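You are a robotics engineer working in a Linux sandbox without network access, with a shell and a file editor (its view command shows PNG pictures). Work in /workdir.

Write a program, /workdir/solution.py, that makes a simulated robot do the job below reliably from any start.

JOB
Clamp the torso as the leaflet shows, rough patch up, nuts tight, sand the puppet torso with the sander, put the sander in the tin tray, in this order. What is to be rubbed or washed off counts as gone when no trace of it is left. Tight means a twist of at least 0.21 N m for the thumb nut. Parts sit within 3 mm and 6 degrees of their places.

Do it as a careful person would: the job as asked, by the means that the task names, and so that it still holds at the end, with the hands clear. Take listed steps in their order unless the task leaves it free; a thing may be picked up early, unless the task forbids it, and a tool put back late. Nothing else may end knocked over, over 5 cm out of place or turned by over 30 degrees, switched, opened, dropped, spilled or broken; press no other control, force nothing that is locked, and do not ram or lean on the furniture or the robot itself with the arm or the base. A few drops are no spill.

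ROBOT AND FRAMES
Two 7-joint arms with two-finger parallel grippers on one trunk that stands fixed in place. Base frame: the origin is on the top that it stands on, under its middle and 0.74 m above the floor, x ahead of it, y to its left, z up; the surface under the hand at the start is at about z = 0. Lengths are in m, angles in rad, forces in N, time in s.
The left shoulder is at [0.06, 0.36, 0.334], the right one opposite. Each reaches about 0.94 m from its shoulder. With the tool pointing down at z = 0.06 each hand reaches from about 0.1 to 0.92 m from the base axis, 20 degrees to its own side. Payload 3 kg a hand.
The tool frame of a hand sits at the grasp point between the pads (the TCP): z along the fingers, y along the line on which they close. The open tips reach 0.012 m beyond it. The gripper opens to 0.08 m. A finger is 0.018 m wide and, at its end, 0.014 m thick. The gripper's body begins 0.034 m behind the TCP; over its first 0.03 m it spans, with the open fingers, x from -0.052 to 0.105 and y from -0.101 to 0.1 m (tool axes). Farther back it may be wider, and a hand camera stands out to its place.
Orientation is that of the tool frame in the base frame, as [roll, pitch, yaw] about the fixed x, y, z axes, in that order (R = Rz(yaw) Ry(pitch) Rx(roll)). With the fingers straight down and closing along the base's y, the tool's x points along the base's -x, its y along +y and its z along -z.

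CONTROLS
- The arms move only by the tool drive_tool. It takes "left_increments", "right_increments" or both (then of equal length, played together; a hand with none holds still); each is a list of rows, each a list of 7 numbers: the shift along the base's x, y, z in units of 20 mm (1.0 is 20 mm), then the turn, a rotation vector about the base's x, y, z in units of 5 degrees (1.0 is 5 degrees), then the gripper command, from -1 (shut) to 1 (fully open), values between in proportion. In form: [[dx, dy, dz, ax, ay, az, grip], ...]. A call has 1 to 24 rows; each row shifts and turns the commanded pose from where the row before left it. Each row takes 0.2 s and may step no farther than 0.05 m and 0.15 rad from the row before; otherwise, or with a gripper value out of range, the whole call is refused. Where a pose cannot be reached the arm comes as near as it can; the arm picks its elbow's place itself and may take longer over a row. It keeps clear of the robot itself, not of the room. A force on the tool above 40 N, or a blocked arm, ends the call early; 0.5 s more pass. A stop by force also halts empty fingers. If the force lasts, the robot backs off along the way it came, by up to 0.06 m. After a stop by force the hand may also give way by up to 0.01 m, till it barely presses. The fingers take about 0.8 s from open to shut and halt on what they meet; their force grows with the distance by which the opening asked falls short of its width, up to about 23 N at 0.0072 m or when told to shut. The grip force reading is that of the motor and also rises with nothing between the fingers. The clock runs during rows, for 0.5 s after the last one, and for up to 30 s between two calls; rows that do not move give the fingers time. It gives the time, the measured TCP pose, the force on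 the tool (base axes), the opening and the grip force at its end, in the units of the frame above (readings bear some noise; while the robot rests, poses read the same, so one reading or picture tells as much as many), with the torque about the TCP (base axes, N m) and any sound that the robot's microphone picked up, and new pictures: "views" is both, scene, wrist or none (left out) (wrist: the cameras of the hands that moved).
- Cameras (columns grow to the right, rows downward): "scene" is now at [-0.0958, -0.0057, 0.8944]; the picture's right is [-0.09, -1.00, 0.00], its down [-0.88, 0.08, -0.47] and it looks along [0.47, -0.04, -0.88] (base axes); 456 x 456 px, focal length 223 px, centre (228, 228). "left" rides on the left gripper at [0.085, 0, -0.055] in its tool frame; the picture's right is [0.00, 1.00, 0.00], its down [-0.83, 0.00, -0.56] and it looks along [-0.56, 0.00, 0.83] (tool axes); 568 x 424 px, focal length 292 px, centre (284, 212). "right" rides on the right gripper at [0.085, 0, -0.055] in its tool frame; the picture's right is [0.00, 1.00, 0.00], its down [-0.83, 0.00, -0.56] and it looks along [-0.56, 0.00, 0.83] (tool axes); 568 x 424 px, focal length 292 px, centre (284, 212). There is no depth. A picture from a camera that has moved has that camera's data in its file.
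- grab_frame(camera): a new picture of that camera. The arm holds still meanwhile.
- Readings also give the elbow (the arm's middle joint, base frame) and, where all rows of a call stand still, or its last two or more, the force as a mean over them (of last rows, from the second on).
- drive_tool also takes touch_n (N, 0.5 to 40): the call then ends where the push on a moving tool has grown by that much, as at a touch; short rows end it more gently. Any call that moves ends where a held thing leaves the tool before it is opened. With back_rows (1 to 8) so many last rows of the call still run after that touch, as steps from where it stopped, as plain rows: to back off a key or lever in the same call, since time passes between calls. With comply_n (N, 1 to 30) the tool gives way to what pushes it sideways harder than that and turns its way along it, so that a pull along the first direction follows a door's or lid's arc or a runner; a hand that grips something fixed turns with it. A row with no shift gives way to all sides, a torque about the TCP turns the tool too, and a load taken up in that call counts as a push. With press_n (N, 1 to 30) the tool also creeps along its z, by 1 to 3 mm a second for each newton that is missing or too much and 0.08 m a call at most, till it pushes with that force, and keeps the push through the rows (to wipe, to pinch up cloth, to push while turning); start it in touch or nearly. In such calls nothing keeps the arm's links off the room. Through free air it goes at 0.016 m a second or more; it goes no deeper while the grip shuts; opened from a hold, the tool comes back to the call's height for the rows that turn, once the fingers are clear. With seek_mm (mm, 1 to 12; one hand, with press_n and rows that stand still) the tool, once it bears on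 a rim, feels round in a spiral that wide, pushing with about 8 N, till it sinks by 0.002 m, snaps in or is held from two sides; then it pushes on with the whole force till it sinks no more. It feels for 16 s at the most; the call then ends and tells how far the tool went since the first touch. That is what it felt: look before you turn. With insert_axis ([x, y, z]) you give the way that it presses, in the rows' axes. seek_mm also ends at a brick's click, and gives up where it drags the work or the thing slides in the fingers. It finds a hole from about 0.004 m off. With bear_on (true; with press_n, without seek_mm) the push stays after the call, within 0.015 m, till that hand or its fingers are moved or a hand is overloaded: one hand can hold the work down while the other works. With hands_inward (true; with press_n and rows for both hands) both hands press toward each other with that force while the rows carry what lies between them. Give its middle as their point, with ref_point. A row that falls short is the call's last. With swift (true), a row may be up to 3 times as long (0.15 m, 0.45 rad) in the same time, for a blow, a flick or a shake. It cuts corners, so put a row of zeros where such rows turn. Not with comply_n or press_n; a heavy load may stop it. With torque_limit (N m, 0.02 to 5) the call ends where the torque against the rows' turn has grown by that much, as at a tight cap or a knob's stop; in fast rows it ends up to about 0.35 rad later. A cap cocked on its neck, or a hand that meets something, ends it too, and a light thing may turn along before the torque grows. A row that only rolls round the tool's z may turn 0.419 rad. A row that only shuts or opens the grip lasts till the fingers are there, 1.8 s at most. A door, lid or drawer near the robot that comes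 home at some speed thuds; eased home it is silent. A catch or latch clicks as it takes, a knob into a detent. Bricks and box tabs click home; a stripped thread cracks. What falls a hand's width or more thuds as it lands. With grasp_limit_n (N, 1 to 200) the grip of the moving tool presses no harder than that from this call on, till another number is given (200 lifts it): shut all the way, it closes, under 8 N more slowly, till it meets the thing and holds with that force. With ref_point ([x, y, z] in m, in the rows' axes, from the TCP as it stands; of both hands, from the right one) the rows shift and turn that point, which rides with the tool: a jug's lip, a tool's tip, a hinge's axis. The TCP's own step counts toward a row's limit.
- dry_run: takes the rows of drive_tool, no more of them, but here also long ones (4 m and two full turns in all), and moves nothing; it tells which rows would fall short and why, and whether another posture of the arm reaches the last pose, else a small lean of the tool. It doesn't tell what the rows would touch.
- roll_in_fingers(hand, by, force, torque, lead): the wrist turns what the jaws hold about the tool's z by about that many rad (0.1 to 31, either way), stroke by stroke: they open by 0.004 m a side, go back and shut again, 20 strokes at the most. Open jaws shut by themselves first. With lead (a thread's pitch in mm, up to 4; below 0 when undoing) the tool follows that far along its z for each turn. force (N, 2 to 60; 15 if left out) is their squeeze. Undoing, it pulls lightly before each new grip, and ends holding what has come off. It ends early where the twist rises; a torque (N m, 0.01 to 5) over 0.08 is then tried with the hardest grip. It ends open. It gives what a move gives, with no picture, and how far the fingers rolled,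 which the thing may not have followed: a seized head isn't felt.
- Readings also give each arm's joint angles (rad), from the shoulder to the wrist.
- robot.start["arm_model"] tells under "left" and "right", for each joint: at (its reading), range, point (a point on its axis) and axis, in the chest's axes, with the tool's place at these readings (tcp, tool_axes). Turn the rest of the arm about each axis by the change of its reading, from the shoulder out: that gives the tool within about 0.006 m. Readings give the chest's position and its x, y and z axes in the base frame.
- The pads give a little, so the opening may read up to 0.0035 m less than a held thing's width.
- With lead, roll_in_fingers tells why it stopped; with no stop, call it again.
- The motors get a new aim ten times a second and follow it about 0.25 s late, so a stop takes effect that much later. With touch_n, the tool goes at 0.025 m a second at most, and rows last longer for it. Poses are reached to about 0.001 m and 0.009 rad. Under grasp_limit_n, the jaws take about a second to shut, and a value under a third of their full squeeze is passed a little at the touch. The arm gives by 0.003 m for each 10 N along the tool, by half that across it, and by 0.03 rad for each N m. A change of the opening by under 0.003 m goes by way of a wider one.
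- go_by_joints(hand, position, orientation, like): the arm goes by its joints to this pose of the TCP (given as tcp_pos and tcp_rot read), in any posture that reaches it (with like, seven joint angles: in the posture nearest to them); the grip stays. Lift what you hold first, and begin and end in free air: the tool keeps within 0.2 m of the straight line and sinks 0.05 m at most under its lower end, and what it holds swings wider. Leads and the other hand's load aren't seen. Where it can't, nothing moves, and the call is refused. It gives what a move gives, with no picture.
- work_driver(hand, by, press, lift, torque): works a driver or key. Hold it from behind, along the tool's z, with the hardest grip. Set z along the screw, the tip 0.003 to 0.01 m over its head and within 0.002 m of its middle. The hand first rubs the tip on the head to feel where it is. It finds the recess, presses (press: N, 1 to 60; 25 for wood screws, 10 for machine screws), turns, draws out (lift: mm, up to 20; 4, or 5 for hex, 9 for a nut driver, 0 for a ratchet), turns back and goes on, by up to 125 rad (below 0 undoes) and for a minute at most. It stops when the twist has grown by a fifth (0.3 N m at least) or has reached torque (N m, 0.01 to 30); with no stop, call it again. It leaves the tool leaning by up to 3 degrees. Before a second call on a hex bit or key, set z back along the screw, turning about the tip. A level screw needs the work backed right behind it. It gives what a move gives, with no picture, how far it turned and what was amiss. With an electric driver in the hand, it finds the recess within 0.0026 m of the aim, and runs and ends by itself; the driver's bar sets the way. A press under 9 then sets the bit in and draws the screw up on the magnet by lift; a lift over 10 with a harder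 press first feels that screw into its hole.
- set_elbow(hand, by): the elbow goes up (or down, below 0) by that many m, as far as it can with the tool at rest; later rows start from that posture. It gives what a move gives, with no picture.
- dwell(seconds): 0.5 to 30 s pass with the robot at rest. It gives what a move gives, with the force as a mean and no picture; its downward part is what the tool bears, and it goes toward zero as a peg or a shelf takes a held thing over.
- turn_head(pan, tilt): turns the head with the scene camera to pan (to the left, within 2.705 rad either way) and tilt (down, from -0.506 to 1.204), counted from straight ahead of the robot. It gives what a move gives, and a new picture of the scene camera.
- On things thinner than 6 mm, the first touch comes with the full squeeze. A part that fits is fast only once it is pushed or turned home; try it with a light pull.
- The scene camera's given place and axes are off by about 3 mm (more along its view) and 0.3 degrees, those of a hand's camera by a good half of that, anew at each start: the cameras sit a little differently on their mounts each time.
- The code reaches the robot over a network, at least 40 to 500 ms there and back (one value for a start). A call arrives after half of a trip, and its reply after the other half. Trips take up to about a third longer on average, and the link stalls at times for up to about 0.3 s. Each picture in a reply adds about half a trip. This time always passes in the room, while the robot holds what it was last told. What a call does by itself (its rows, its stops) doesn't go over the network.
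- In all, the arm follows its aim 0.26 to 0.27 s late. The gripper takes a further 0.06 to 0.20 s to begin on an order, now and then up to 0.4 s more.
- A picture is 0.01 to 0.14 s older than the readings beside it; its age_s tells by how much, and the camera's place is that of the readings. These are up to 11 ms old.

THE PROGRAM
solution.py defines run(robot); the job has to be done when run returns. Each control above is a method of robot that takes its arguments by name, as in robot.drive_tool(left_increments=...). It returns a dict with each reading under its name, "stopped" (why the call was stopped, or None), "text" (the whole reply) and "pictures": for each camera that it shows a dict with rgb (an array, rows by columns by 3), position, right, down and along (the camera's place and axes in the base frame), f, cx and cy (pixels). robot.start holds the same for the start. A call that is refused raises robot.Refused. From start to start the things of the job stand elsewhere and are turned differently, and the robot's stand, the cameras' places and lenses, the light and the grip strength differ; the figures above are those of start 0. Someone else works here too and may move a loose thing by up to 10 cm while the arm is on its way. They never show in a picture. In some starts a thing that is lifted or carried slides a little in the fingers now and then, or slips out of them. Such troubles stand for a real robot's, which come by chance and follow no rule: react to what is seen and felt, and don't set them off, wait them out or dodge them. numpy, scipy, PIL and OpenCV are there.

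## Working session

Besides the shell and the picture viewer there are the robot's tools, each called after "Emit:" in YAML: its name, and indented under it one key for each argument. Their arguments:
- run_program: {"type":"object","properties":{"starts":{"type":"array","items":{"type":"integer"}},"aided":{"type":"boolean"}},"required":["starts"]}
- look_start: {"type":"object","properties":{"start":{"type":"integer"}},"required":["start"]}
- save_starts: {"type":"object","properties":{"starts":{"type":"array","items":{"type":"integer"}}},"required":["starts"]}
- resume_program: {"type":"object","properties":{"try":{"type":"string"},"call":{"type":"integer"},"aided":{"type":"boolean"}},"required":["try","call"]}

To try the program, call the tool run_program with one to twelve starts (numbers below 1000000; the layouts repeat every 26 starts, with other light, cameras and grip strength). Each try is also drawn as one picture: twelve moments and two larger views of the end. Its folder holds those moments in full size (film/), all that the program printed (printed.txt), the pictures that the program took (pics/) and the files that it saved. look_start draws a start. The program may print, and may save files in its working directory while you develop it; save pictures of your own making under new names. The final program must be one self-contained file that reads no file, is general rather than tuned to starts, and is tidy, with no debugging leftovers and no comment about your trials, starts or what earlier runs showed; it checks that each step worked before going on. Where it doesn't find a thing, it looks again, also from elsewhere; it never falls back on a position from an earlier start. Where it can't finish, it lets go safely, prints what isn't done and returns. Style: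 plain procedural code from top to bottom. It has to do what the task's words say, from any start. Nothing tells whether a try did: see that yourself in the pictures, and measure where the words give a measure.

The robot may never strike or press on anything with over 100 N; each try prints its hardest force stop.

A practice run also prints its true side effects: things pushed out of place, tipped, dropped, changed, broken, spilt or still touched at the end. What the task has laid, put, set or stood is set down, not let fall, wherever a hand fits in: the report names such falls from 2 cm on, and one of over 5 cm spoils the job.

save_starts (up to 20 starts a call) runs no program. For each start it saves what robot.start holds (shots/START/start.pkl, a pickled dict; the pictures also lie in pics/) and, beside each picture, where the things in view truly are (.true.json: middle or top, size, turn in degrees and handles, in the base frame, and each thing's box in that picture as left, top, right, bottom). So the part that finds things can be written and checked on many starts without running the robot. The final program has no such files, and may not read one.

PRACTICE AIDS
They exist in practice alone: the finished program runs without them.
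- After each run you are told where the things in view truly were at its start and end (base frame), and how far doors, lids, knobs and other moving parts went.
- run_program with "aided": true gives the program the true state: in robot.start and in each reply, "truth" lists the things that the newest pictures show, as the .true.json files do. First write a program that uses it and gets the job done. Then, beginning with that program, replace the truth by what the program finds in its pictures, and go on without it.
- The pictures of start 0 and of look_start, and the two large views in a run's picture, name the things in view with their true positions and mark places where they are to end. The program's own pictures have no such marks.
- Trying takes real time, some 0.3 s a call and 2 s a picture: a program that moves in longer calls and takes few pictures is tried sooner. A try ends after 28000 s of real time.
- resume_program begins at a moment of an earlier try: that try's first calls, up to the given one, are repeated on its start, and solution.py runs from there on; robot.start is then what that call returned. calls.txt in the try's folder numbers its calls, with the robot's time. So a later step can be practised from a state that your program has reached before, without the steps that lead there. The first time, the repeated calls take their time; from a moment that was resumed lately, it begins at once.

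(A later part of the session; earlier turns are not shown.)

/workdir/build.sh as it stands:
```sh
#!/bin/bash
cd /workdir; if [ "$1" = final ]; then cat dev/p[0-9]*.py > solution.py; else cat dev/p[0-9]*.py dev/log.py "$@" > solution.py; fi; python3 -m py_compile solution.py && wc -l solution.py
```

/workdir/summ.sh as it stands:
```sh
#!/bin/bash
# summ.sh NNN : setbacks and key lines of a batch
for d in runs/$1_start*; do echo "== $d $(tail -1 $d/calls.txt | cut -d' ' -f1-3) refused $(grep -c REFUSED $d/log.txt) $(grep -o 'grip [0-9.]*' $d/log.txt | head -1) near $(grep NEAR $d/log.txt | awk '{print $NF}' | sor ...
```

Emit:
run_program:
  starts: [69,74,75,76,77,78,79,80,81,82,83,84]
  aided: true

```text
start 69: the program ran to its end; ended at 954 s after 546 calls; force stops 0; side effects: none; picture: runs/064_start69/film.png
truly, at the start (base frame, m): waist cradle middle [0.129, -0.006, 0.017], turned 105.0 degrees; puppet torso middle [0.219, 0.233, 0.024], turned 89.0 degrees; clamp bar middle [0.365, -0.292, 0.013], turned 157.0 degrees; thumb nut middle [0.541, -0.306, 0.009], turned -107.0 degrees; thumb nut middle [0.282, -0.259, 0.009], turned -33.0 degrees; sander middle [0.461, -0.242, 0.016], turned 86.0 degrees; jig tray top [0.512, -0.412, 0.004], turned 100.0 degrees; leaflet middle [0.533, 0.047, 0.133], turned -52.0 degrees; tin tray middle [0.512, -0.412, 0.009], turned 100.0 degrees; torso rest middle [0.173, 0.187, 0.014], turned -63.0 degrees
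truly, at the end (base frame, m): waist cradle middle [0.26, -0.055, 0.035], turned 126.0 degrees; puppet torso middle [0.288, -0.095, 0.052], turned -54.0 degrees; clamp bar middle [0.259, -0.055, 0.065], turned 126.0 degrees; thumb nut middle [0.294, -0.03, 0.086], turned -89.0 degrees; thumb nut middle [0.225, -0.079, 0.086], turned -59.0 degrees; sander middle [0.512, -0.409, 0.02], turned -19.0 degrees; jig tray top [0.512, -0.412, 0.004], turned 100.0 degrees
[89] Setback in "lay the torso in the cradle": the torso is not seen at its place
[546] The torso is clamped and sanded, and the sander is in the tray.

start 74: the program ran to its end; ended at 1066 s after 504 calls; force stops 1, the hardest at 40 N; side effects: none; picture: runs/064_start74/film.png
truly, at the start (base frame, m): waist cradle middle [0.168, 0.057, 0.017], turned 157.0 degrees; puppet torso middle [0.418, 0.409, 0.028], turned 90.0 degrees; clamp bar middle [0.341, -0.187, 0.013], turned -103.0 degrees; thumb nut middle [0.129, -0.155, 0.009], turned -24.0 degrees; thumb nut middle [0.258, -0.221, 0.009], turned -15.0 degrees; sander middle [0.193, -0.059, 0.016], turned 95.0 degrees; jig tray top [0.412, -0.377, 0.004], turned -71.0 degrees; leaflet middle [0.62, -0.066, 0.133], turned -97.0 degrees; torso rest middle [0.467, 0.325, 0.014], turned -78.0 degrees
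truly, at the end (base frame, m): waist cradle middle [0.357, 0.061, 0.035], turned 81.0 degrees; puppet torso middle [0.349, 0.012, 0.052], turned -99.0 degrees; clamp bar middle [0.357, 0.06, 0.065], turned -100.0 degrees; thumb nut middle [0.398, 0.054, 0.086], turned -72.0 degrees; thumb nut middle [0.315, 0.067, 0.086], turned -14.0 degrees; sander middle [0.412, -0.379, 0.02], turned -101.0 degrees; jig tray top [0.412, -0.377, 0.004], turned -71.0 degrees
[380] Setback in "screw the second nut on": the left hand met something while it turned
[504] The torso is clamped and sanded, and the sander is in the tray.

start 75: the program ran to its end; ended at 976 s after 538 calls; force stops 0; side effects: none; picture: runs/064_start75/film.png
truly, at the start (base frame, m): waist cradle middle [0.155, 0.06, 0.017], turned 126.0 degrees; puppet torso middle [0.158, 0.177, 0.028], turned 16.0 degrees; clamp bar middle [0.285, -0.311, 0.013], turned -42.0 degrees; thumb nut middle [0.375, -0.251, 0.009], turned 122.0 degrees; thumb nut middle [0.346, -0.435, 0.009], turned -36.0 degrees; sander middle [0.158, -0.175, 0.016], turned -80.0 degrees; jig tray top [0.598, -0.297, 0.004], turned -31.0 degrees; leaflet middle [0.551, 0.029, 0.133], turned -55.0 degrees; tin tray middle [0.598, -0.297, 0.009], turned -31.0 degrees; torso rest middle [0.195, 0.217, 0.014], turned -46.0 degrees
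truly, at the end (base frame, m): waist cradle middle [0.26, -0.054, 0.035], turned 126.0 degrees; puppet torso middle [0.289, -0.095, 0.052], turned -55.0 degrees; clamp bar middle [0.26, -0.055, 0.065], turned -54.0 degrees; thumb nut middle [0.294, -0.03, 0.086], turned 119.0 degrees; thumb nut middle [0.225, -0.079, 0.086], turned 179.0 degrees; sander middle [0.601, -0.298, 0.02], turned -151.0 degrees; jig tray top [0.598, -0.297, 0.004], turned -31.0 degrees
[538] The torso is clamped and sanded, and the sander is in the tray.

start 76: the program ran to its end; ended at 1101 s after 530 calls; force stops 0; side effects: none; picture: runs/064_start76/film.png
truly, at the start (base frame, m): waist cradle middle [0.145, -0.117, 0.017], turned 16.0 degrees; puppet torso middle [0.06, 0.172, 0.023], turned -177.0 degrees; clamp bar middle [0.434, -0.332, 0.013], turned 123.0 degrees; thumb nut middle [0.319, -0.266, 0.009], turned -37.0 degrees; thumb nut middle [0.426, -0.247, 0.009], turned -79.0 degrees; sander middle [0.223, -0.284, 0.016], turned 28.0 degrees; jig tray top [0.598, -0.333, 0.004], turned -34.0 degrees; leaflet middle [0.534, 0.05, 0.133], turned -54.0 degrees; tin tray middle [0.598, -0.333, 0.009], turned -34.0 degrees
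truly, at the end (base frame, m): waist cradle middle [0.26, -0.055, 0.035], turned 126.0 degrees; puppet torso middle [0.289, -0.095, 0.052], turned -54.0 degrees; clamp bar middle [0.259, -0.055, 0.065], turned 126.0 degrees; thumb nut middle [0.294, -0.03, 0.086], turned -54.0 degrees; thumb nut middle [0.225, -0.079, 0.086], turned -129.0 degrees; sander middle [0.598, -0.332, 0.02], turned -155.0 degrees; jig tray top [0.598, -0.333, 0.004], turned -34.0 degrees
[530] The torso is clamped and sanded, and the sander is in the tray.

start 77: the program ran to its end; ended at 1057 s after 583 calls; force stops 0; side effects: none; picture: runs/064_start77/film.png
truly, at the start (base frame, m): waist cradle middle [0.084, -0.126, 0.017], turned -138.0 degrees; puppet torso middle [0.074, 0.166, 0.023], turned -65.0 degrees; clamp bar middle [0.336, -0.483, 0.013], turned 53.0 degrees; thumb nut middle [0.328, -0.248, 0.009], turned 113.0 degrees; thumb nut middle [0.182, -0.249, 0.009], turned 36.0 degrees; sander middle [0.407, -0.242, 0.016], turned 31.0 degrees; jig tray top [0.549, -0.39, 0.004], turned -70.0 degrees; leaflet middle [0.534, 0.05, 0.133], turned -54.0 degrees; tin tray middle [0.549, -0.39, 0.009], turned -70.0 degrees
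truly, at the end (base frame, m): waist cradle middle [0.26, -0.054, 0.035], turned -54.0 degrees; puppet torso middle [0.289, -0.095, 0.052], turned -54.0 degrees; clamp bar middle [0.259, -0.055, 0.065], turned 126.0 degrees; thumb nut middle [0.294, -0.03, 0.086], turned 94.0 degrees; thumb nut middle [0.225, -0.079, 0.086], turned 90.0 degrees; sander middle [0.549, -0.39, 0.02], turned -10.0 degrees; jig tray top [0.549, -0.39, 0.004], turned -70.0 degrees
[44] Setback in "put the cradle on the studs": the cradle slipped out of the fingers
[583] The torso is clamped and sanded, and the sander is in the tray.

start 78: the program ran to its end; ended at 1137 s after 604 calls; force stops 0; side effects: none; picture: runs/064_start78/film.png
truly, at the start (base frame, m): waist cradle middle [0.262, 0.109, 0.017], turned -71.0 degrees; puppet torso middle [0.419, 0.271, 0.031], turned -96.0 degrees; clamp bar middle [0.151, -0.12, 0.013], turned 132.0 degrees; thumb nut middle [0.195, 0.037, 0.009], turned -43.0 degrees; thumb nut middle [0.197, -0.289, 0.009], turned 11.0 degrees; sander middle [0.241, -0.214, 0.016], turned 145.0 degrees; jig tray top [0.386, -0.406, 0.004], turned -67.0 degrees; torso rest middle [0.419, 0.272, 0.014], turned -96.0 degrees; leaflet middle [0.623, -0.128, 0.133], turned -98.0 degrees
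truly, at the end (base frame, m): puppet torso middle [0.349, -0.059, 0.052], turned -99.0 degrees; clamp bar middle [0.357, -0.01, 0.065], turned 81.0 degrees; thumb nut middle [0.398, -0.017, 0.086], turned -101.0 degrees; thumb nut middle [0.315, -0.003, 0.086], turned -44.0 degrees; sander middle [0.383, -0.409, 0.02], turned 83.0 degrees; jig tray top [0.386, -0.406, 0.004], turned -67.0 degrees
[188] Setback in "screw the first nut on": the first nut slipped out of the fingers
[522] Setback in "sand the rough patch": the sander slipped out of the fingers
[604] The torso is clamped and sanded, and the sander is in the tray.

start 79: the program ran to its end; ended at 1363 s after 637 calls; force stops 1, the hardest at 40 N; side effects: none; picture: runs/064_start79/film.png
truly, at the start (base frame, m): waist cradle middle [0.078, -0.103, 0.017], turned 142.0 degrees; puppet torso middle [0.116, 0.12, 0.03], turned 175.0 degrees; clamp bar middle [0.354, -0.278, 0.013], turned 0.0 degrees; thumb nut middle [0.119, -0.211, 0.009], turned 118.0 degrees; sander middle [0.255, -0.432, 0.016], turned -114.0 degrees; jig tray top [0.548, -0.288, 0.004], turned -68.0 degrees; leaflet middle [0.534, 0.05, 0.133], turned -54.0 degrees; tin tray middle [0.548, -0.288, 0.009], turned -68.0 degrees
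truly, at the end (base frame, m): waist cradle middle [0.26, -0.055, 0.035], turned -54.0 degrees; puppet torso middle [0.289, -0.095, 0.052], turned -55.0 degrees; clamp bar middle [0.26, -0.054, 0.065], turned 126.0 degrees; thumb nut middle [0.294, -0.03, 0.086], turned -44.0 degrees; thumb nut middle [0.225, -0.079, 0.086], turned -101.0 degrees; sander middle [0.549, -0.291, 0.02], turned 171.0 degrees; jig tray top [0.548, -0.288, 0.004], turned -68.0 degrees
[310] Setback in "screw the first nut on": the left hand met something while it turned
[637] The torso is clamped and sanded, and the sander is in the tray.

start 80: the program ran to its end; ended at 1058 s after 517 calls; force stops 0; side effects: none; picture: runs/064_start80/film.png
truly, at the start (base frame, m): waist cradle middle [0.129, -0.072, 0.017], turned 161.0 degrees; puppet torso middle [0.238, 0.307, 0.025], turned 125.0 degrees; clamp bar middle [0.296, -0.303, 0.013], turned -118.0 degrees; thumb nut middle [0.292, -0.382, 0.009], turned 22.0 degrees; thumb nut middle [0.39, -0.209, 0.009], turned 91.0 degrees; sander middle [0.484, -0.16, 0.016], turned 51.0 degrees; jig tray top [0.466, -0.307, 0.004], turned -87.0 degrees; leaflet middle [0.534, 0.05, 0.133], turned -54.0 degrees; tin tray middle [0.466, -0.307, 0.009], turned -87.0 degrees; torso rest middle [0.211, 0.214, 0.014], turned -71.0 degrees
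truly, at the end (base frame, m): waist cradle middle [0.259, -0.055, 0.035], turned 126.0 degrees; puppet torso middle [0.289, -0.095, 0.052], turned -54.0 degrees; clamp bar middle [0.259, -0.055, 0.065], turned -54.0 degrees; thumb nut middle [0.225, -0.079, 0.086], turned 12.0 degrees; thumb nut middle [0.294, -0.03, 0.086], turned 87.0 degrees; sander middle [0.466, -0.306, 0.02], turned 3.0 degrees; jig tray top [0.466, -0.307, 0.004], turned -87.0 degrees
[517] The torso is clamped and sanded, and the sander is in the tray.

start 81: the program ran to its end; ended at 1087 s after 592 calls; force stops 1, the hardest at 40 N; side effects: none; picture: runs/064_start81/film.png
truly, at the start (base frame, m): waist cradle middle [0.183, 0.121, 0.017], turned 30.0 degrees; puppet torso middle [0.342, 0.308, 0.023], turned -79.0 degrees; clamp bar middle [0.108, -0.203, 0.013], turned -123.0 degrees; thumb nut middle [0.255, -0.291, 0.009], turned 59.0 degrees; thumb nut middle [0.134, -0.124, 0.009], turned 1.0 degrees; sander middle [0.342, -0.258, 0.016], turned -27.0 degrees; jig tray top [0.31, -0.416, 0.004], turned -60.0 degrees; leaflet middle [0.554, -0.13, 0.133], turned -99.0 degrees; torso rest middle [0.435, 0.186, 0.014], turned -99.0 degrees; tin tray middle [0.31, -0.416, 0.009], turned -60.0 degrees
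truly, at the end (base frame, m): waist cradle middle [0.286, -0.01, 0.035], turned -100.0 degrees; puppet torso middle [0.278, -0.058, 0.052], turned -99.0 degrees; clamp bar middle [0.286, -0.01, 0.065], turned -99.0 degrees; thumb nut middle [0.245, -0.003, 0.086], turned -51.0 degrees; thumb nut middle [0.328, -0.017, 0.086], turned -4.0 degrees; sander middle [0.31, -0.414, 0.02], turned 30.0 degrees; jig tray top [0.31, -0.416, 0.004], turned -60.0 degrees
[549] Setback in "put the sander in the tray": the sander slipped out of the fingers
[592] The torso is clamped and sanded, and the sander is in the tray.

start 82: the program ran to its end; ended at 1060 s after 602 calls; force stops 0; side effects: none; picture: runs/064_start82/film.png
truly, at the start (base frame, m): waist cradle middle [0.137, -0.094, 0.017], turned -141.0 degrees; puppet torso middle [0.216, 0.236, 0.031], turned -71.0 degrees; clamp bar middle [0.211, -0.272, 0.013], turned -120.0 degrees; sander middle [0.511, -0.198, 0.016], turned 59.0 degrees; jig tray top [0.505, -0.414, 0.004], turned -130.0 degrees; leaflet middle [0.534, 0.05, 0.133], turned -54.0 degrees; tin tray middle [0.505, -0.414, 0.009], turned -130.0 degrees; torso rest middle [0.216, 0.236, 0.014], turned -71.0 degrees
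truly, at the end (base frame, m): waist cradle middle [0.26, -0.054, 0.035], turned 126.0 degrees; puppet torso middle [0.29, -0.096, 0.052], turned -55.0 degrees; clamp bar middle [0.26, -0.054, 0.065], turned -54.0 degrees; thumb nut middle [0.225, -0.079, 0.086], turned 125.0 degrees; thumb nut middle [0.294, -0.03, 0.086], turned -26.0 degrees; sander middle [0.506, -0.413, 0.02], turned -10.0 degrees; jig tray top [0.505, -0.414, 0.004], turned -130.0 degrees
[602] The torso is clamped and sanded, and the sander is in the tray.

start 83: the program ran to its end; ended at 990 s after 536 calls; force stops 1, the hardest at 40 N; side effects: none; picture: runs/064_start83/film.png
truly, at the start (base frame, m): waist cradle middle [0.122, -0.087, 0.017], turned -64.0 degrees; puppet torso middle [0.244, 0.175, 0.031], turned -84.0 degrees; clamp bar middle [0.263, -0.304, 0.013], turned 91.0 degrees; thumb nut middle [0.412, -0.301, 0.009], turned -46.0 degrees; thumb nut middle [0.405, -0.384, 0.009], turned 166.0 degrees; sander middle [0.21, -0.214, 0.016], turned 126.0 degrees; jig tray top [0.616, -0.335, 0.004], turned -79.0 degrees; leaflet middle [0.584, 0.05, 0.133], turned -54.0 degrees; tin tray middle [0.616, -0.335, 0.009], turned -79.0 degrees
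truly, at the end (base frame, m): waist cradle middle [0.31, -0.055, 0.035], turned -54.0 degrees; puppet torso middle [0.339, -0.095, 0.052], turned -54.0 degrees; clamp bar middle [0.309, -0.055, 0.065], turned 126.0 degrees; thumb nut middle [0.344, -0.03, 0.086], turned -27.0 degrees; thumb nut middle [0.275, -0.079, 0.086], turned -177.0 degrees; sander middle [0.618, -0.335, 0.02], turned -169.0 degrees; jig tray top [0.616, -0.335, 0.004], turned -79.0 degrees
[236] Setback in "screw the first nut on": the right hand met something while it turned
[536] The torso is clamped and sanded, and the sander is in the tray.

start 84: the program ran to its end; ended at 1034 s after 522 calls; force stops 0; side effects: none; picture: runs/064_start84/film.png
truly, at the start (base frame, m): waist cradle middle [0.173, 0.091, 0.017], turned 169.0 degrees; puppet torso middle [0.429, 0.239, 0.03], turned 121.0 degrees; clamp bar middle [0.187, -0.198, 0.013], turned -113.0 degrees; thumb nut middle [0.209, -0.001, 0.009], turned 131.0 degrees; thumb nut middle [0.252, -0.149, 0.009], turned -67.0 degrees; sander middle [0.368, -0.204, 0.016], turned 2.0 degrees; jig tray top [0.44, -0.345, 0.004], turned -120.0 degrees; leaflet middle [0.625, -0.059, 0.133], turned -99.0 degrees; torso rest middle [0.439, 0.248, 0.014], turned -131.0 degrees; tin tray middle [0.44, -0.345, 0.009], turned -120.0 degrees
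truly, at the end (base frame, m): waist cradle middle [0.356, 0.06, 0.035], turned 81.0 degrees; puppet torso middle [0.349, 0.012, 0.052], turned -99.0 degrees; clamp bar middle [0.356, 0.06, 0.065], turned -99.0 degrees; thumb nut middle [0.398, 0.054, 0.086], turned 106.0 degrees; thumb nut middle [0.315, 0.067, 0.086], turned -73.0 degrees; sander middle [0.44, -0.346, 0.02], turned -60.0 degrees; jig tray top [0.44, -0.345, 0.004], turned -120.0 degrees
[522] The torso is clamped and sanded, and the sander is in the tray.
```

```bash
cd /workdir; ./summ.sh 064 150 0; grep -h -B3 -A1 "passed its limit\|force on the tool p\|stopped in row.*the force on" runs/064_start{74,79,81,83}/log.txt | cut -c1-200; awk -F'[][]' '$2>=76 && $2<=100' runs/064_start69/log.txt | cut -c1-170 | grep -v "lie \["
```

```text
== runs/064_start69 546 954.4 s refused 0 grip 30.6 near  swings 0 high 
== runs/064_start74 504 1065.8 s refused 0 grip 27.4 near  swings 0 high 
== runs/064_start75 538 976.3 s refused 0 grip 34.7 near  swings 0 high 
== runs/064_start76 530 1100.6 s refused 0 grip 26.2 near  swings 0 high 
== runs/064_start77 583 1056.6 s refused 0 grip 22.3 near  swings 0 high 
== runs/064_start78 604 1137.2 s refused 0 grip 21.0 near  swings 0 high 
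== runs/064_start79 637 1363.2 s refused 0 grip 23.8 near  swings 0 high 
== runs/064_start80 517 1057.7 s refused 0 grip 42.6 near  swings 0 high 
== runs/064_start81 592 1086.8 s refused 0 grip 40.0 near  swings 2 high 
== runs/064_start82 602 1059.5 s refused 0 grip 34.6 near  swings 0 high 
== runs/064_start83 536 990.2 s refused 0 grip 24.1 near  swings 0 high 
== runs/064_start84 522 1033.5 s refused 0 grip 25.3 near  swings 0 high 
[377]   drive l  [399.1  52.8  94.7] F [ 0.1 -0.4  0.2] gap 47.9  
[378]   drive l  [398.6  53.2  93.4] F [-0.2 -0.4  0.4] gap 47.9  
[379]   drive l  [398.8  53.   93.3] F [-0.6 -0.7  0.4] gap 30.9  
[380]   drive l {'torque_limit': 0.7} [397.6  53.4  93.8] F [-2.1 -0.1 -0.9] gap 30.8 tq -0.06 grip 28.3 [-70.0, -10.0] stopped in row 7 (left hand): the force on the tool passed its limit at 40 N (th
[380] PRINT Setback in "screw the second nut on": the left hand met something while it turned
--
[307]   drive l  [225.1 -80.3  94.4] F [0.6 0.  0.1] gap 47.8  
[308]   drive l  [225.6 -80.8  95. ] F [-0.4  0.2 -0.2] gap 47.8  
[309]   drive l  [225.8 -80.2  94.7] F [ 0.6  0.8 -0.4] gap 31.1  
[310]   drive l {'torque_limit': 0.7} [225.8 -79.3  94.4] F [-0.6 -0.9 -0.4] gap 30.8 tq -0.01 grip 24.4 [-95.0] stopped in row 9 (left hand): the force on the tool passed its limit at 40 N (the readi
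[310] PRINT Setback in "screw the first nut on": the left hand met something while it turned
--
[255]   drive r {'torque_limit': 0.25} [244.5  -3.3  94.5] F [-0.2  3.8 -0.3] gap 30.5 tq 0.03 grip 39.8 [-133.0]  
[256]   drive r  [244.1  -4.6  94.6] F [ 0.3  0.3 -0.2] gap 47.5  
[257]   drive r  [243.6  -4.5  94.8] F [0.5 0.9 0.3] gap 47.5  
[258]   drive r  [244.8  -3.9  94.8] F [0.5 0.3 0.2] gap 30.3 stopped in row 1 (right hand): the force on the tool passed its limit at 40 N (the readings are from after the stop) 
[259]   drive r {'torque_limit': 0.25} [244.4  -3.4  94. ] F [ 3.3 -0.7  0. ] gap 30.7 tq 0.03 grip 39.3 [79.0]  
--
[233]   drive r  [275.3 -78.6  94.4] F [-0.1  0.2 -0.6] gap 47.9  
[234]   drive r  [275.3 -78.6  94.4] F [-0.3  0.1 -0.2] gap 47.9  
[235]   drive r  [275.2 -78.6  94.3] F [-0.2 -1.8  2.3] gap 30.6  
[236]   drive r {'torque_limit': 0.7} [275.8 -79.1  94.4] F [ 1.1 -0.9  1.3] gap 30.6 tq 0.08 grip 23.8 [-166.0] stopped in row 6 (right hand): the force on the tool passed its limit at 40 N (the read
[236] PRINT Setback in "screw the first nut on": the right hand met something while it turned
[77] v016 right
[77] load torso True 51 0.93 moved [-0.6 -1.  -0.1] r[0.8 0.3 0.2] err [-1.2  0.2  0.3] yaw -55/-54.0 tilt 1/0
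[77] refit_jig [0.9, 0.9] [285.  -91.8   0. ] r[  0.    0.  -54.3]
[78]   go_by r  [274.2 -75.   83.4] F [-0.2 -0.1 -0.8] gap 56.5  
[80] v017 right
[80] load torso True 2 0.94 moved [0.  0.1 0.1] r[-0.5  0.1 -0.2] err [-1.2 -0.2  0.7] yaw -54/-54.0 tilt 1/1
[80] refit_jig [0.7, 0.72] [285.1 -91.8   0. ] r[  0.    0.  -54.1]
[81]   go_by r  [274.1 -75.   94.2] F [-0.1 -0.3 -1.2] gap 56.5  
[82]   go_by r  [273.8 -75.1  83.6] F [-0.2 -0.1 -2.4] gap 56.5  
[84] v018 right
[84] load torso True 2 0.95 moved [-0.2  0.  -0.2] r[0. 0. 0.] err [-0.4 -0.4  0.4] yaw -54/-54.0 tilt 0/0
[84] refit_jig [0.81, 0.82] [285.2 -91.8   0. ] r[  0.    0.  -54.2]
[85]   drive r {'touch_n': 4} [274.1 -74.5  59.3] F [ 0.   0.1 -0.1] gap 55.9 stopped in row 10 (right hand): TOUCH 
[86]   drive r  [274.1 -74.5  59.3] F [0.1 0.3 0. ] gap 70.0  
[87]   drive r  [274.2 -75.2 140.3] F [ 0.4 -0.4 -0.4] gap 70.0  
[89] v019 right
[89] refit_jig [0.88, 0.88] [284.8 -91.6   0. ] r[  0.    0.  -54.3]
[89] rough_area 171.75 [([0.291, -0.099, 0.052], -54.0)]
[89] check torso False 0.88 0.92 [ 8.7  0.5 51.7] r[-0.2  0.3 -0.2] err [-0.7  0.6 -0.3] yaw -54/-54.0 tilt 0/0
[89] PRINT Setback in "lay the torso in the cradle": the torso is not seen at its place
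[90]   drive r  [274.9 -74.9 144.7] F [ 0.6  0.1 -0.1] gap 70.0  
[94] v020 right
[94] refit_jig [0.88, 0.88] [285.2 -91.7   0. ] r[  0.    0.  -54.3]
[94] rough_area 182.5 [([0.291, -0.099, 0.052], -54.0)]
[94] check torso False 0.88 0.94 [ 8.6  0.3 51.5] r[-0.2 -0.  -0.2] err [-0.6  0.4 -0.5] yaw -54/-54.0 tilt 0/0
[94] best_grasp torso n=2 cost 0.7 left
```

```bash
cd /workdir && ./build.sh final && wc -l solution.py && cat solution.py | sed -n 1,520p
```

```text
1768 solution.py
1768 solution.py
"""Clamp the puppet torso in its jig, sand its rough patch and put the sander in the tin tray."""
import cv2
import numpy as np
from scipy import ndimage
from scipy.sparse.csgraph import shortest_path
from scipy.spatial.distance import cdist
from scipy.spatial.transform import Rotation

HANDS = ('left', 'right')
UP = np.array([0.0, 0.0, 1.0])
state = {}


class Setback(Exception):
    """Something went wrong with a step."""


# ---------------------------------------------------------------- poses (4 x 4 matrices)

def pose(position=(0, 0, 0), turn=(0, 0, 0)):
    T = np.eye(4)
    T[:3, :3] = Rotation.from_rotvec(turn).as_matrix()
    T[:3, 3] = position
    return T


def flat_pose(x, y, z, yaw):
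    return pose((x, y, z), (0, 0, yaw))


def inverse(T):
    return np.linalg.inv(T)


def apply(T, points):
    """The points moved by a pose, or by each of a stack of poses."""
    return np.asarray(points) @ np.swapaxes(T[..., :3, :3], -1, -2) + (T[:3, 3] if T.ndim == 2 else T[:, None, :3, 3])


def raised(T, height):
    return pose((0, 0, height)) @ T


def backed(tool, height):
    """The tool drawn back along its own axis till it is that much higher."""
    return tool @ pose((0, 0, height / min(tool[2, 2], -0.6)))


def yaw_of(T):
    return np.arctan2(T[1, 0], T[0, 0])


def turn_of(T):
    return Rotation.from_matrix(T[:3, :3]).as_rotvec()


def gap_between(A, B):
    """Distance and angle between two poses."""
    return np.linalg.norm(A[:3, 3] - B[:3, 3]), np.linalg.norm(turn_of(inverse(A) @ B))


def unit(v):
    return v / np.maximum(np.linalg.norm(v, axis=-1, keepdims=True), 1e-12)


def tool_down(position, yaw, lean=0.0):
    """Fingers down, the hand camera facing along yaw; a lean turns the camera further down."""
    return flat_pose(*position, yaw) @ pose(turn=(0, np.pi + lean, 0))


# ---------------------------------------------------------------- the arms and the room

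HAND_BALLS = np.array([[0, y, z, 0.024] for y in (-0.08, -0.04, 0, 0.04, 0.08) for z in (-0.054, -0.09)]
                      + [[-0.035, 0, -0.058, 0.019], [0.087, 0, -0.064, 0.023], [0, 0.04, -0.005, 0.017], [0, -0.04, -0.005, 0.017],
                         [0, 0, -0.14, 0.055], [0, 0, -0.2, 0.05], [0, 0, -0.26, 0.052]])
MAST_BALLS = np.vstack([[0, 0, 0.025, 0.052], [0.048, 0, 0.088, 0.028],
                        np.linspace([0, 0, 0.1, 0.036], [-0.13, 0, 0.9, 0.05], 24)])


def arm_frames(hand, q):
    """Joint points, joint axes and tool poses for a batch of joint angles."""
    model = state['arm_model'][hand]
    q = np.atleast_2d(q)
    R = np.tile(np.eye(3), (len(q), 1, 1))
    t = np.tile(np.array(state['reading']['chest position'], float), (len(q), 1))
    points, axes = [], []
    for j in range(7):
        point, axis = np.array(model['point'][j]), unit(np.array(model['axis'][j]))
        points.append(R @ point + t)
        axes.append(R @ axis)
        K = np.cross(np.eye(3), axis)
        angle = (q[:, j] - model['at'][j])[:, None, None]
        R = R @ (np.eye(3) + np.sin(angle) * K + (1 - np.cos(angle)) * (K @ K))
        t = points[-1] - R @ point
    tool = np.tile(np.eye(4), (len(q), 1, 1))
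    tool[:, :3, :3] = R @ np.array(model['tool_axes']).T
    tool[:, :3, 3] = R @ np.array(model['tcp']) + t
    return np.stack(points, 1), np.stack(axes, 1), tool


def arm_balls(hand, q):
    """Balls that cover the arm's foot (6), its links (8) and its hand: centres and radii."""
    points, axes, tool = arm_frames(hand, q)
    shoulder, upper, elbow, wrist = points[:, 1], points[:, 2], points[:, 3], points[:, 4]
    foot = [shoulder - drop * UP for drop in (0.29, 0.25, 0.21, 0.1)] + [shoulder + side * axes[:, 1] for side in (-0.06, 0.06)]
    links = [(2 * shoulder + upper) / 3, (shoulder + 2 * upper) / 3, upper,
             *[elbow + part * (wrist - elbow) for part in (0, 0.25, 0.5, 0.75, 1)]]
    radii = np.r_[0.105, 0.105, 0.105, 0.085, 0.09, 0.09, 0.08, 0.075, 0.075, 0.1, 0.085, 0.075, 0.07, 0.085, HAND_BALLS[:, 3]]
    return np.concatenate([np.stack(foot + links, 1), apply(tool, HAND_BALLS[:, :3])], 1), radii


def other(hand):
    return HANDS[hand == 'left']


def joints(hand):
    return np.array(state['reading'][hand + '_joint angles'], float)


def ball_clearances(hand, centres, radii, other_arm=None):
    """Room left by each row of balls: to the walls and the leaflet, and to the mast, the arm's foot and the other arm.

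    The other arm is taken to be at rest unless its posture is given.
    """
    room = np.full(len(centres), 1.0)
    for point, normal in state['edges'][:2]:
        room = np.minimum(room, ((centres - point) @ normal - radii).min(1))
    if state['leaflet'] is not None:
        local = apply(inverse(state['leaflet']), centres)
        outside = np.maximum(np.abs(local[..., 0]) - 0.21, local[..., 2] - 0.27)
        in_front = -0.87 * local[..., 1] + 0.49 * local[..., 2]
        room = np.minimum(room, (np.maximum(outside, in_front) - radii).min(1))
    resting, sizes = arm_balls(other(hand), state['resting'][other(hand)] if other_arm is None else other_arm)
    fixed = np.vstack([resting[0], resting[0, :4] * [1, -1, 1], MAST_BALLS[:, :3]])
    body = (cdist(centres.reshape(-1, 3), fixed) - np.r_[sizes[:4], sizes[4:] + 0.018, sizes[:4], MAST_BALLS[:, 3]]).min(1)
    return room, (body.reshape(len(centres), -1) - radii).min(1)


def clearances(hand, q, other_arm=None):
    """Room left, for each posture, to the walls and the leaflet and to the rest of the robot."""
    centres, radii = arm_balls(hand, q)
    room, body = ball_clearances(hand, centres[:, 7:], radii[7:], other_arm)
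    own = np.linalg.norm(centres[:, 13:, None] - centres[:, None, 4:7], axis=-1) - radii[13:, None] - radii[4:7]
    return room, np.minimum(body, own.min((1, 2)))


def tightness(room, body):
    cost = 6 * np.maximum(0, 1 - room / 0.06) ** 2 + 6 * np.maximum(0, 1 - body / 0.05) ** 2
    return np.where((room < 0.012) | (body < 0.002), np.inf, cost)


def solve_joints(hand, targets, seeds):
    """Joint angles near the seeds for the tool poses, and whether each pose is reached."""
    low, high = np.array(state['arm_model'][hand]['range']).T
    q = np.clip(seeds, low, high)
    for round_ in range(30):
        points, axes, tool = arm_frames(hand, q)
        turn = Rotation.from_matrix(targets[:, :3, :3] @ tool[:, :3, :3].transpose(0, 2, 1)).as_rotvec()
        error = np.hstack([targets[:, :3, 3] - tool[:, :3, 3], 0.3 * turn])
        size = np.linalg.norm(error, axis=1)
        if size.max() < 2e-4 and round_ > 15:
            break
        J = np.concatenate([np.cross(axes, tool[:, None, :3, 3] - points), 0.3 * axes], 2)
        error *= np.minimum(1, 0.15 / np.maximum(size, 1e-9))[:, None]
        away = (0.5 * (np.maximum(0, low + 0.35 - q) - np.maximum(0, q + 0.35 - high)) * (round_ < 15))[:, :, None]
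        across = J.transpose(0, 2, 1)
        step = away + J @ np.linalg.solve(across @ J + 2e-4 * np.eye(6), error[:, :, None] - across @ away)
        q = np.clip(q + step[:, :, 0], low, high)
    return q, size < 1.5e-3


def posture_cost(hand, q):
    """Low for roomy postures with the elbow up; infinite for those that don't fit."""
    low, high = np.array(state['arm_model'][hand]['range']).T
    spare = np.minimum(q - low, high - q)
    elbow_height = arm_frames(hand, q)[0][:, 3, 2]
    cost = tightness(*clearances(hand, q)) + 3 * (np.maximum(0, 1 - spare / 0.3) ** 2).sum(1)
    cost += q ** 2 @ [0, 1.5, 0.15, 0, 0.1, 0, 0] + 6 * np.maximum(0, 0.5 - elbow_height)
    for refused in state['refused postures'][hand]:
        cost += 12 * (np.abs(q - refused).max(1) < 0.3)
    return np.where(spare.min(1) < 0.03, np.inf, cost)


def postures(hand, routes, spin=0.0):
    """For each route, a list of tool poses, some postures in which to begin it and their costs.

    The last joint alone must be able to roll the tool by spin; if it can't, the robot swings its elbow round instead.
    """
    routes = np.array(routes)
    model = state['arm_model'][hand]
    seeds = [[-swivel, 0.3, swivel, 2.3 + 0.2 * abs(wrist), wrist, 0.7 - 0.35 * abs(wrist), 0]
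             for swivel in (-1.0, -0.5, 0.0, 0.5, 1.0) for wrist in (-2.4, -1.2, 0.0, 1.2, 2.4)]
    seeds = np.tile(seeds + [joints(hand)], (len(routes), 1, 1))
    reach = routes[:, 0, :2, 3] - np.array(model['point'][0][:2])
    seeds[:, :-1, 0] += np.arctan2(reach[:, 1:], reach[:, :1]) * np.sign(model['axis'][0][2])
    routes = np.repeat(routes, seeds.shape[1], 0)
    q, cost, path = seeds.reshape(-1, 7), 0, []
    _, axes, tools = arm_frames(hand, q)
    now, wanted = tools[:, :3, 0], routes[:, 0, :3, 0]
    roll = np.arctan2((np.cross(now, wanted) * axes[:, 6]).sum(1), (now * wanted).sum(1))
    middle = np.mean(model['range'][6])
    q[:, 6] = (q[:, 6] + roll - middle + np.pi) % (2 * np.pi) + middle - np.pi
    for targets in routes.transpose(1, 0, 2, 3):
        q, reached = solve_joints(hand, targets, q)
        cost = np.maximum(cost, np.where(reached, posture_cost(hand, q), np.inf))
        path.append(q)
    cost[np.abs(np.diff(path, axis=0)).max((0, 2), initial=0) > 1.0] = np.inf
    spun = path[0][:, 6] + spin * np.dot(model['axis'][6], model['tool_axes'][2])
    cost[np.abs(spun - middle) > np.ptp(model['range'][6]) / 2] = np.inf
    return path[0].reshape(seeds.shape), cost.reshape(seeds.shape[:2])


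# ---------------------------------------------------------------- moving

SAFE_HEIGHT = 0.115
FOLDED = np.array([0, -0.3, 0, 1.35, 0, 2.09, 0])
STILL = (np.zeros(3), np.zeros(3))
HAND_CORNERS = np.array([[0, 0.055, 0.012], [0, -0.055, 0.012], [0.105, 0, -0.045], [-0.052, 0, -0.04],
                         [0, 0.1, -0.034], [0, -0.1, -0.034]])
CAMERA_IN_TOOL = np.array([[0, -0.828, -0.561, 0.085], [1, 0, 0, 0], [0, -0.561, 0.828, -0.055], [0, 0, 0, 1]])


def keep(reading):
    """Takes in the robot's reply, and notices if a held thing is gone."""
    state['reading'] = reading
    for hand, (name, _) in list(state['held'].items()):
        if finger_gap(hand) < 0.012:
            del state['held'][hand]
            state['disturbed'].add(name)
            state['last places'][name] = tool_pose(hand)[:3, 3]
            raise Setback(f'the {name} slipped out of the fingers')
    return reading


def tool_pose(hand):
    T = pose(state['reading'][hand + '_tcp_pos'])
    T[:3, :3] = Rotation.from_euler('xyz', state['reading'][hand + '_tcp_rot']).as_matrix()
    return T


def finger_gap(hand):
    return state['reading'][hand + '_finger_gap']


def force_on(hand):
    return np.array(state['reading'][hand + '_force'])


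def drive(robot, hand, steps, **options):
    """Plays steps of (shift, turn) in m and rad with the hand's present grip. Returns why it stopped early, or None."""
    rows = [[*(np.asarray(shift) / 0.02), *(np.degrees(turn) / 5), state['opening'][hand] / 0.04 - 1] for shift, turn in steps]
    stopped = keep(robot.drive_tool(**{hand + '_increments': np.array(rows).tolist()}, **options))['stopped']
    for shift, turn in steps:
        aim = state['aim'][hand]
        state['aim'][hand] = pose(aim[:3, 3] + shift, turn) @ pose(turn=turn_of(aim))
    if stopped or options.keys() & {'press_n', 'comply_n'}:
        state['aim'][hand] = tool_pose(hand)
    return stopped


def slide(robot, hand, target, step=0.02, **options):
    """Moves the tool in a straight line. Returns why it stopped early, or None."""
    start = state['aim'][hand]
    shift, turn = target[:3, 3] - start[:3, 3], turn_of(target @ inverse(start))
    count = int(max(1, np.ceil(np.linalg.norm(shift) / step), np.ceil(np.linalg.norm(turn) / 0.12)))
    for first in range(0, count, 24):
        stopped = drive(robot, hand, [(shift / count, turn / count)] * min(24, count - first), **options)
        if stopped:
            return stopped
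    return None


def set_grip(robot, hand, opening):
    state['opening'][hand] = min(opening, 0.08)
    drive(robot, hand, [STILL] * 4)


def go(robot, hand, target, q=None):
    """One move by the joints, which also is the most exact way to make a small correction."""
    like = joints(hand) if q is None else q
    try:
        reading = keep(robot.go_by_joints(hand=hand, position=target[:3, 3].tolist(), like=like.tolist(),
                                          orientation=Rotation.from_matrix(target[:3, :3]).as_euler('xyz').tolist()))
    except robot.Refused:
        return False
    state['aim'][hand] = tool_pose(hand) if reading['stopped'] else target
    return not reading['stopped']


def way_is_free(hand, start, end):
    """Whether the straight way in joint space stays clear of everything and near the tool's straight line."""
    q = np.linspace(start, end, 5 + int(np.abs(end - start).max() / 0.08))
    tool = arm_frames(hand, q)[2]
    room, body = clearances(hand, q, joints(other(hand)))
    lowest = apply(tool, np.vstack([HAND_CORNERS, load_points(hand)]))[:, :, 2].min(1)
    tcp = tool[:, :3, 3]
    astray = np.linalg.norm(tcp[:, None] - np.linspace(tcp[0], tcp[-1], 20), axis=-1).min(1).max()
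    return (room.min() >= min(0.04, room[0], room[-1]) - 0.003 and body.min() >= min(0.04, body[0], body[-1]) - 0.003
            and lowest.min() >= min(SAFE_HEIGHT, lowest[0], lowest[-1]) - 0.006
            and astray < 0.18 and tcp[:, 2].min() > min(tcp[0, 2], tcp[-1, 2]) - 0.04)


def plan_way(hand, end):
    """Postures to pass on the way to the posture end; none if no way is found."""
    start = joints(hand)
    if way_is_free(hand, start, end):
        return [end]
    low, high = np.array(state['arm_model'][hand]['range']).T
    random = state['random']
    ends = arm_frames(hand, np.array([start, end]))[2]
    lifted = [solve_joints(hand, np.array([raised(T, h) for h in (0.04, 0.1, 0.2)]), np.tile(q, (3, 1)))[0]
              for T, q in zip(ends, (start, end))]
    between = start + (end - start) * random.uniform(-0.1, 1.1, (250, 7)) + random.normal(0, 0.25, (250, 7))
    between[:, [1, 3]] -= random.uniform(0, 0.4, (250, 2))
    nearby = [q + random.normal(0, 0.2, (40, 7)) for q in (start, end)]
    nodes = np.clip(np.vstack([*lifted, between, *nearby]), low + 0.1, high - 0.1)
    tools = arm_frames(hand, nodes)[2]
    spare = np.minimum(*clearances(hand, nodes, joints(other(hand))))
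    fits = (spare > 0.04) & (tools[:, 2, 2] < 0.2) & (tools[:, 2, 3] > SAFE_HEIGHT + 0.06)
    nodes = np.vstack([start, nodes[fits], end])
    too_high = np.r_[0, np.maximum(0, tools[fits, 2, 3] - 0.25), 0] * (hand in state['held'])
    lengths = np.linalg.norm((nodes[:, None] - nodes) * [2, 2, 1.5, 1.5, 0.7, 0.7, 0.4], axis=-1) + 0.5 + 10 * too_high
    checked = set()
    for _ in range(600):
        before = shortest_path(lengths, method='D', indices=0, return_predecessors=True)[1]
        path = [len(nodes) - 1]
        while before[path[0]] >= 0:
            path.insert(0, before[path[0]])
        if path[0] != 0:
            return []
        for a, b in zip(path, path[1:]):
            if (a, b) not in checked and not way_is_free(hand, nodes[a], nodes[b]):
                lengths[a, b] = lengths[b, a] = np.inf
                break
            checked.add((a, b))
        else:
            return list(nodes[path[1:]])
    return []


def travel(robot, hand, target, end):
    """Takes the tool through free air to the target, in the posture end. Returns whether it got there."""
    for stride in (0.8, 0.3):
        way = plan_way(hand, end)
        stops = [q for a, b in zip([joints(hand), *way], way)
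                 for q in np.linspace(a, b, 2 + int(np.linalg.norm((b - a) * [1, 1, 1, 1, 1, 1, 0.5]) / stride))[1:]]
        if way and all(go(robot, hand, arm_frames(hand, q)[2][0], q) for q in stops[:-1]) and go(robot, hand, target, end):
            return True
        if way and state['reading']['stopped']:
            state['bumps'] += 1
            state['refused postures'][hand].append(end)
            raise Setback(f'the {hand} arm met something on its way')
    return False


def begin_route(robot, hand, routes, penalties=0.0, spin=0.0):
    """Travels to the start of the best route that the arm can follow. Returns its number, or None."""
    q, cost = postures(hand, routes, spin)
    if np.isfinite(cost.min()):
        park(robot, other(hand))
        state['working'] = hand
    cost = cost + np.reshape(penalties, (-1, 1)) + 0.15 * np.abs(q - joints(hand)).sum(2)
    for _ in range(6):
        number, posture = np.unravel_index(cost.argmin(), cost.shape)
        if not np.isfinite(cost.min()):
            break
        if travel(robot, hand, routes[number][0], q[number, posture]):
            return number
        state['refused postures'][hand].append(q[number, posture])
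        cost[np.abs(q - q[number, posture]).max(2) < 0.3] = np.inf
    return None


def by_ease(hands, routes):
    """The hands, the one that can best follow one of the routes first."""
    return sorted(hands, key=lambda hand: postures(hand, routes)[1].min() + (hand != state['working']))


def choose_resting_postures():
    """An arm rests folded up high, turned as far outward as the walls allow."""
    for hand in HANDS:
        q = np.tile(FOLDED, (15, 1))
        q[:, 0] = np.linspace(-0.6, 1.3, 15)
        spare = np.minimum(*clearances(hand, q))
        state['resting'][hand] = q[np.argmax(spare > min(0.03, spare.max() - 0.01))]


def park(robot, hand):
    end = state['resting'][hand]
    if np.abs(end - joints(hand)).max() > 0.2 and not travel(robot, hand, arm_frames(hand, end)[2][0], end):
        raise Setback(f'the {hand} arm found no way to its resting place')


def viewing_pose(point, distance, yaw, lean):
    """The tool pose at which its camera has the point ahead, a little clear of the fingers."""
    T = tool_down((0, 0, 0), yaw, lean)
    return pose(point - apply(T @ CAMERA_IN_TOOL, distance * unit(np.array([0, -0.12, 1])))) @ T


# ---------------------------------------------------------------- shapes, and fitting them to the edges in pictures

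def solid(*lofts):
    """A triangle mesh of lofts. A loft is a stack of rings with equally many points each, closed at both ends."""
    vertices, faces = [], []
    for rings in lofts:
        rings = np.asarray(rings, float)
        count, size = rings.shape[:2]
        index = sum(map(len, vertices)) + np.arange(count * size).reshape(count, size)
        caps = np.repeat(index[-1, -1] + np.array([[1], [2]]), size, 1)
        a = np.vstack([caps[:1], index, caps[1:]])
        b = np.roll(a, -1, 1)
        triangles = np.vstack([np.stack([a[1:-1], b[1:-1], b[2:]], -1).reshape(-1, 3)[:-size],
                               np.stack([a[:-2], b[1:-1], a[1:-1]], -1).reshape(-1, 3)[:size],
                               np.stack([a[1:-1], b[2:], a[2:]], -1).reshape(-1, 3)[:-size],
                               np.stack([a[-2], b[-2], a[-1]], -1)])
        vertices.append(np.vstack([rings.reshape(-1, 3), rings[[0, -1]].mean(1)]))
        corners = np.vstack(vertices)[triangles]
        faces.append(triangles if np.linalg.det(corners - corners.mean((0, 1))).sum() > 0 else triangles[:, ::-1])
    vertices, faces = np.vstack(vertices) / 1000, np.vstack(faces)
    corners = vertices[faces]
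    normals = unit(np.cross(corners[:, 1] - corners[:, 0], corners[:, 2] - corners[:, 0]))
    sides = np.sort(np.stack([faces, np.roll(faces, -1, 1)], -1).reshape(-1, 2), axis=1)
    order = np.lexsort(sides.T)
    edges, beside = sides[order[::2]], (order // 3).reshape(-1, 2)
    sharp = (normals[beside[:, 0]] * normals[beside[:, 1]]).sum(1) < 0.55
    boxes = np.array([[np.min(rings, (0, 1)), np.max(rings, (0, 1))] for rings in lofts]) / 1000
    return dict(vertices=vertices, faces=faces, normals=normals, edges=edges, beside=beside, sharp=sharp, boxes=boxes)


def ring(z, radius, x=0.0, y=0.0, count=16):
    angle = np.arange(count) * 2 * np.pi / count
    return np.stack([x + radius * np.cos(angle), y + radius * np.sin(angle), np.full(count, z)], 1)


def rounded(z, length, width, corner):
    angle = (np.arange(4)[:, None] + np.linspace(0, 1, 4)).ravel() * np.pi / 2
    signs = np.repeat([[1, 1], [-1, 1], [-1, -1], [1, -1]], 4, 0)
    outline = signs * [length / 2 - corner, width / 2 - corner] + corner * np.stack([np.cos(angle), np.sin(angle)], 1)
    return np.c_[outline, np.full(16, z)]


def beam(x, width, stations):
    """A block along y; at each station (y, bottom, top) its cross-section is a rectangle."""
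    return [[(x - width / 2, y, bottom), (x + width / 2, y, bottom), (x + width / 2, y, top), (x - width / 2, y, top)]
            for y, bottom, top in stations]


def notch(half_length, half_width, rim, depth, power=2.0):
    """Stations (y, level) along a face with a rounded notch in its middle."""
    across = np.sin(np.linspace(-1.35, 1.35, 13)) / np.sin(1.35)
    sink = (1 - np.abs(0.97 * across) ** power) ** (1 / power)
    level = rim + depth * (sink - sink[0]) / (1 - sink[0])
    return [(-half_length, rim), *zip(half_width * across, level), (half_length, rim)]


def oval(x, half_width, half_height, power=2.0, z=0.0):
    angle = (np.arange(28) + 0.5) * 2 * np.pi / 28
    c, s = np.cos(angle), np.sin(angle)
    radius = (np.abs(c) ** power + np.abs(s) ** power) ** (-1 / power)
    return np.stack([np.full(28, x), half_width * radius * c, z + half_height * radius * s], 1)


def make_view(reading, camera):
    """A picture with what is needed to relate it to the room."""
    picture = reading['pictures'][camera]
    given = pose(picture['position'])
    given[:3, :3] = Rotation.from_matrix(np.stack([picture['right'], picture['down'], picture['along']], 1)).as_matrix()
    view = dict(camera=camera, rgb=picture['rgb'], given=given, f=picture['f'], centre=np.array([picture['cx'], picture['cy']]) - 0.5,
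                tones=cv2.GaussianBlur(np.log(picture['rgb'].astype(np.float32) + 25), (0, 0), 0.6),
                postures={hand: joints(hand) for hand in HANDS})
    if camera in HANDS:
        view.update(tool=tool_pose(camera), gap=finger_gap(camera))
    return view


def shrunk(view, factor):
    tones = cv2.resize(view['tones'], None, fx=1 / factor, fy=1 / factor, interpolation=cv2.INTER_AREA)
    return {**view, 'tones': tones, 'f': view['f'] / factor, 'centre': (view['centre'] + 0.5) / factor - 0.5}


def camera_pose(view):
    return view['given'] @ state['camera_error'][view['camera']]


def project(view, points, camera=None):
    local = apply(inverse(camera_pose(view) if camera is None else camera), points)
    return view['centre'] + view['f'] * local[..., :2] / np.maximum(local[..., 2:], 1e-3)


def point_at_height(view, pixels, z):
    camera = camera_pose(view)
    offsets = (np.asarray(pixels) - view['centre']) / view['f']
    rays = np.concatenate([offsets, np.ones(offsets.shape[:-1] + (1,))], -1) @ camera[:3, :3].T
    return camera[:3, 3] + rays * (z - camera[2, 3]) / np.minimum(rays[..., 2:], -1e-3)


def sample(image, pixels):
    grid = np.asarray(pixels, np.float32)
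    values = cv2.remap(image, grid.reshape(len(grid), -1, 2), None, cv2.INTER_LINEAR, borderMode=cv2.BORDER_REPLICATE)
    return values.reshape(grid.shape[:-1] + image.shape[2:])


def hidden_by(shape, eye, points):
    """Which points the shape hides from the eye (all in the shape's frame)."""
    corners = shape['vertices'][shape['faces']] - eye
    corners = corners[(corners[:, 0] * shape['normals']).sum(1) < -1e-5]
    corners = corners[np.abs(np.linalg.det(corners)) > 1e-14]
    weights = ((points - eye) @ np.linalg.inv(corners).transpose(1, 0, 2).reshape(3, -1)).reshape(len(points), -1, 3)
    return ((weights.min(2) > 0) & (weights.sum(2) > 1.008)).any(1)


def in_sight(view, points, others=()):
    """Which points lie in the picture, hidden neither by the hand nor by the others, given as (shape, pose)."""
    pixels, eye = project(view, points), camera_pose(view)[:3, 3]
    seen = ((pixels > 3) & (pixels < np.array(view['tones'].shape[1::-1]) - 4)).all(1)
    if 'tool' in view:
        halves = [(FINGER, view['tool'] @ pose(turn=(0, 0, side)) @ pose((0, view['gap'] / 2, 0))) for side in (0, np.pi)]
        others = [*others, *halves, (PALM, view['tool'])]
    for shape, T in others:
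        if seen.any():
```

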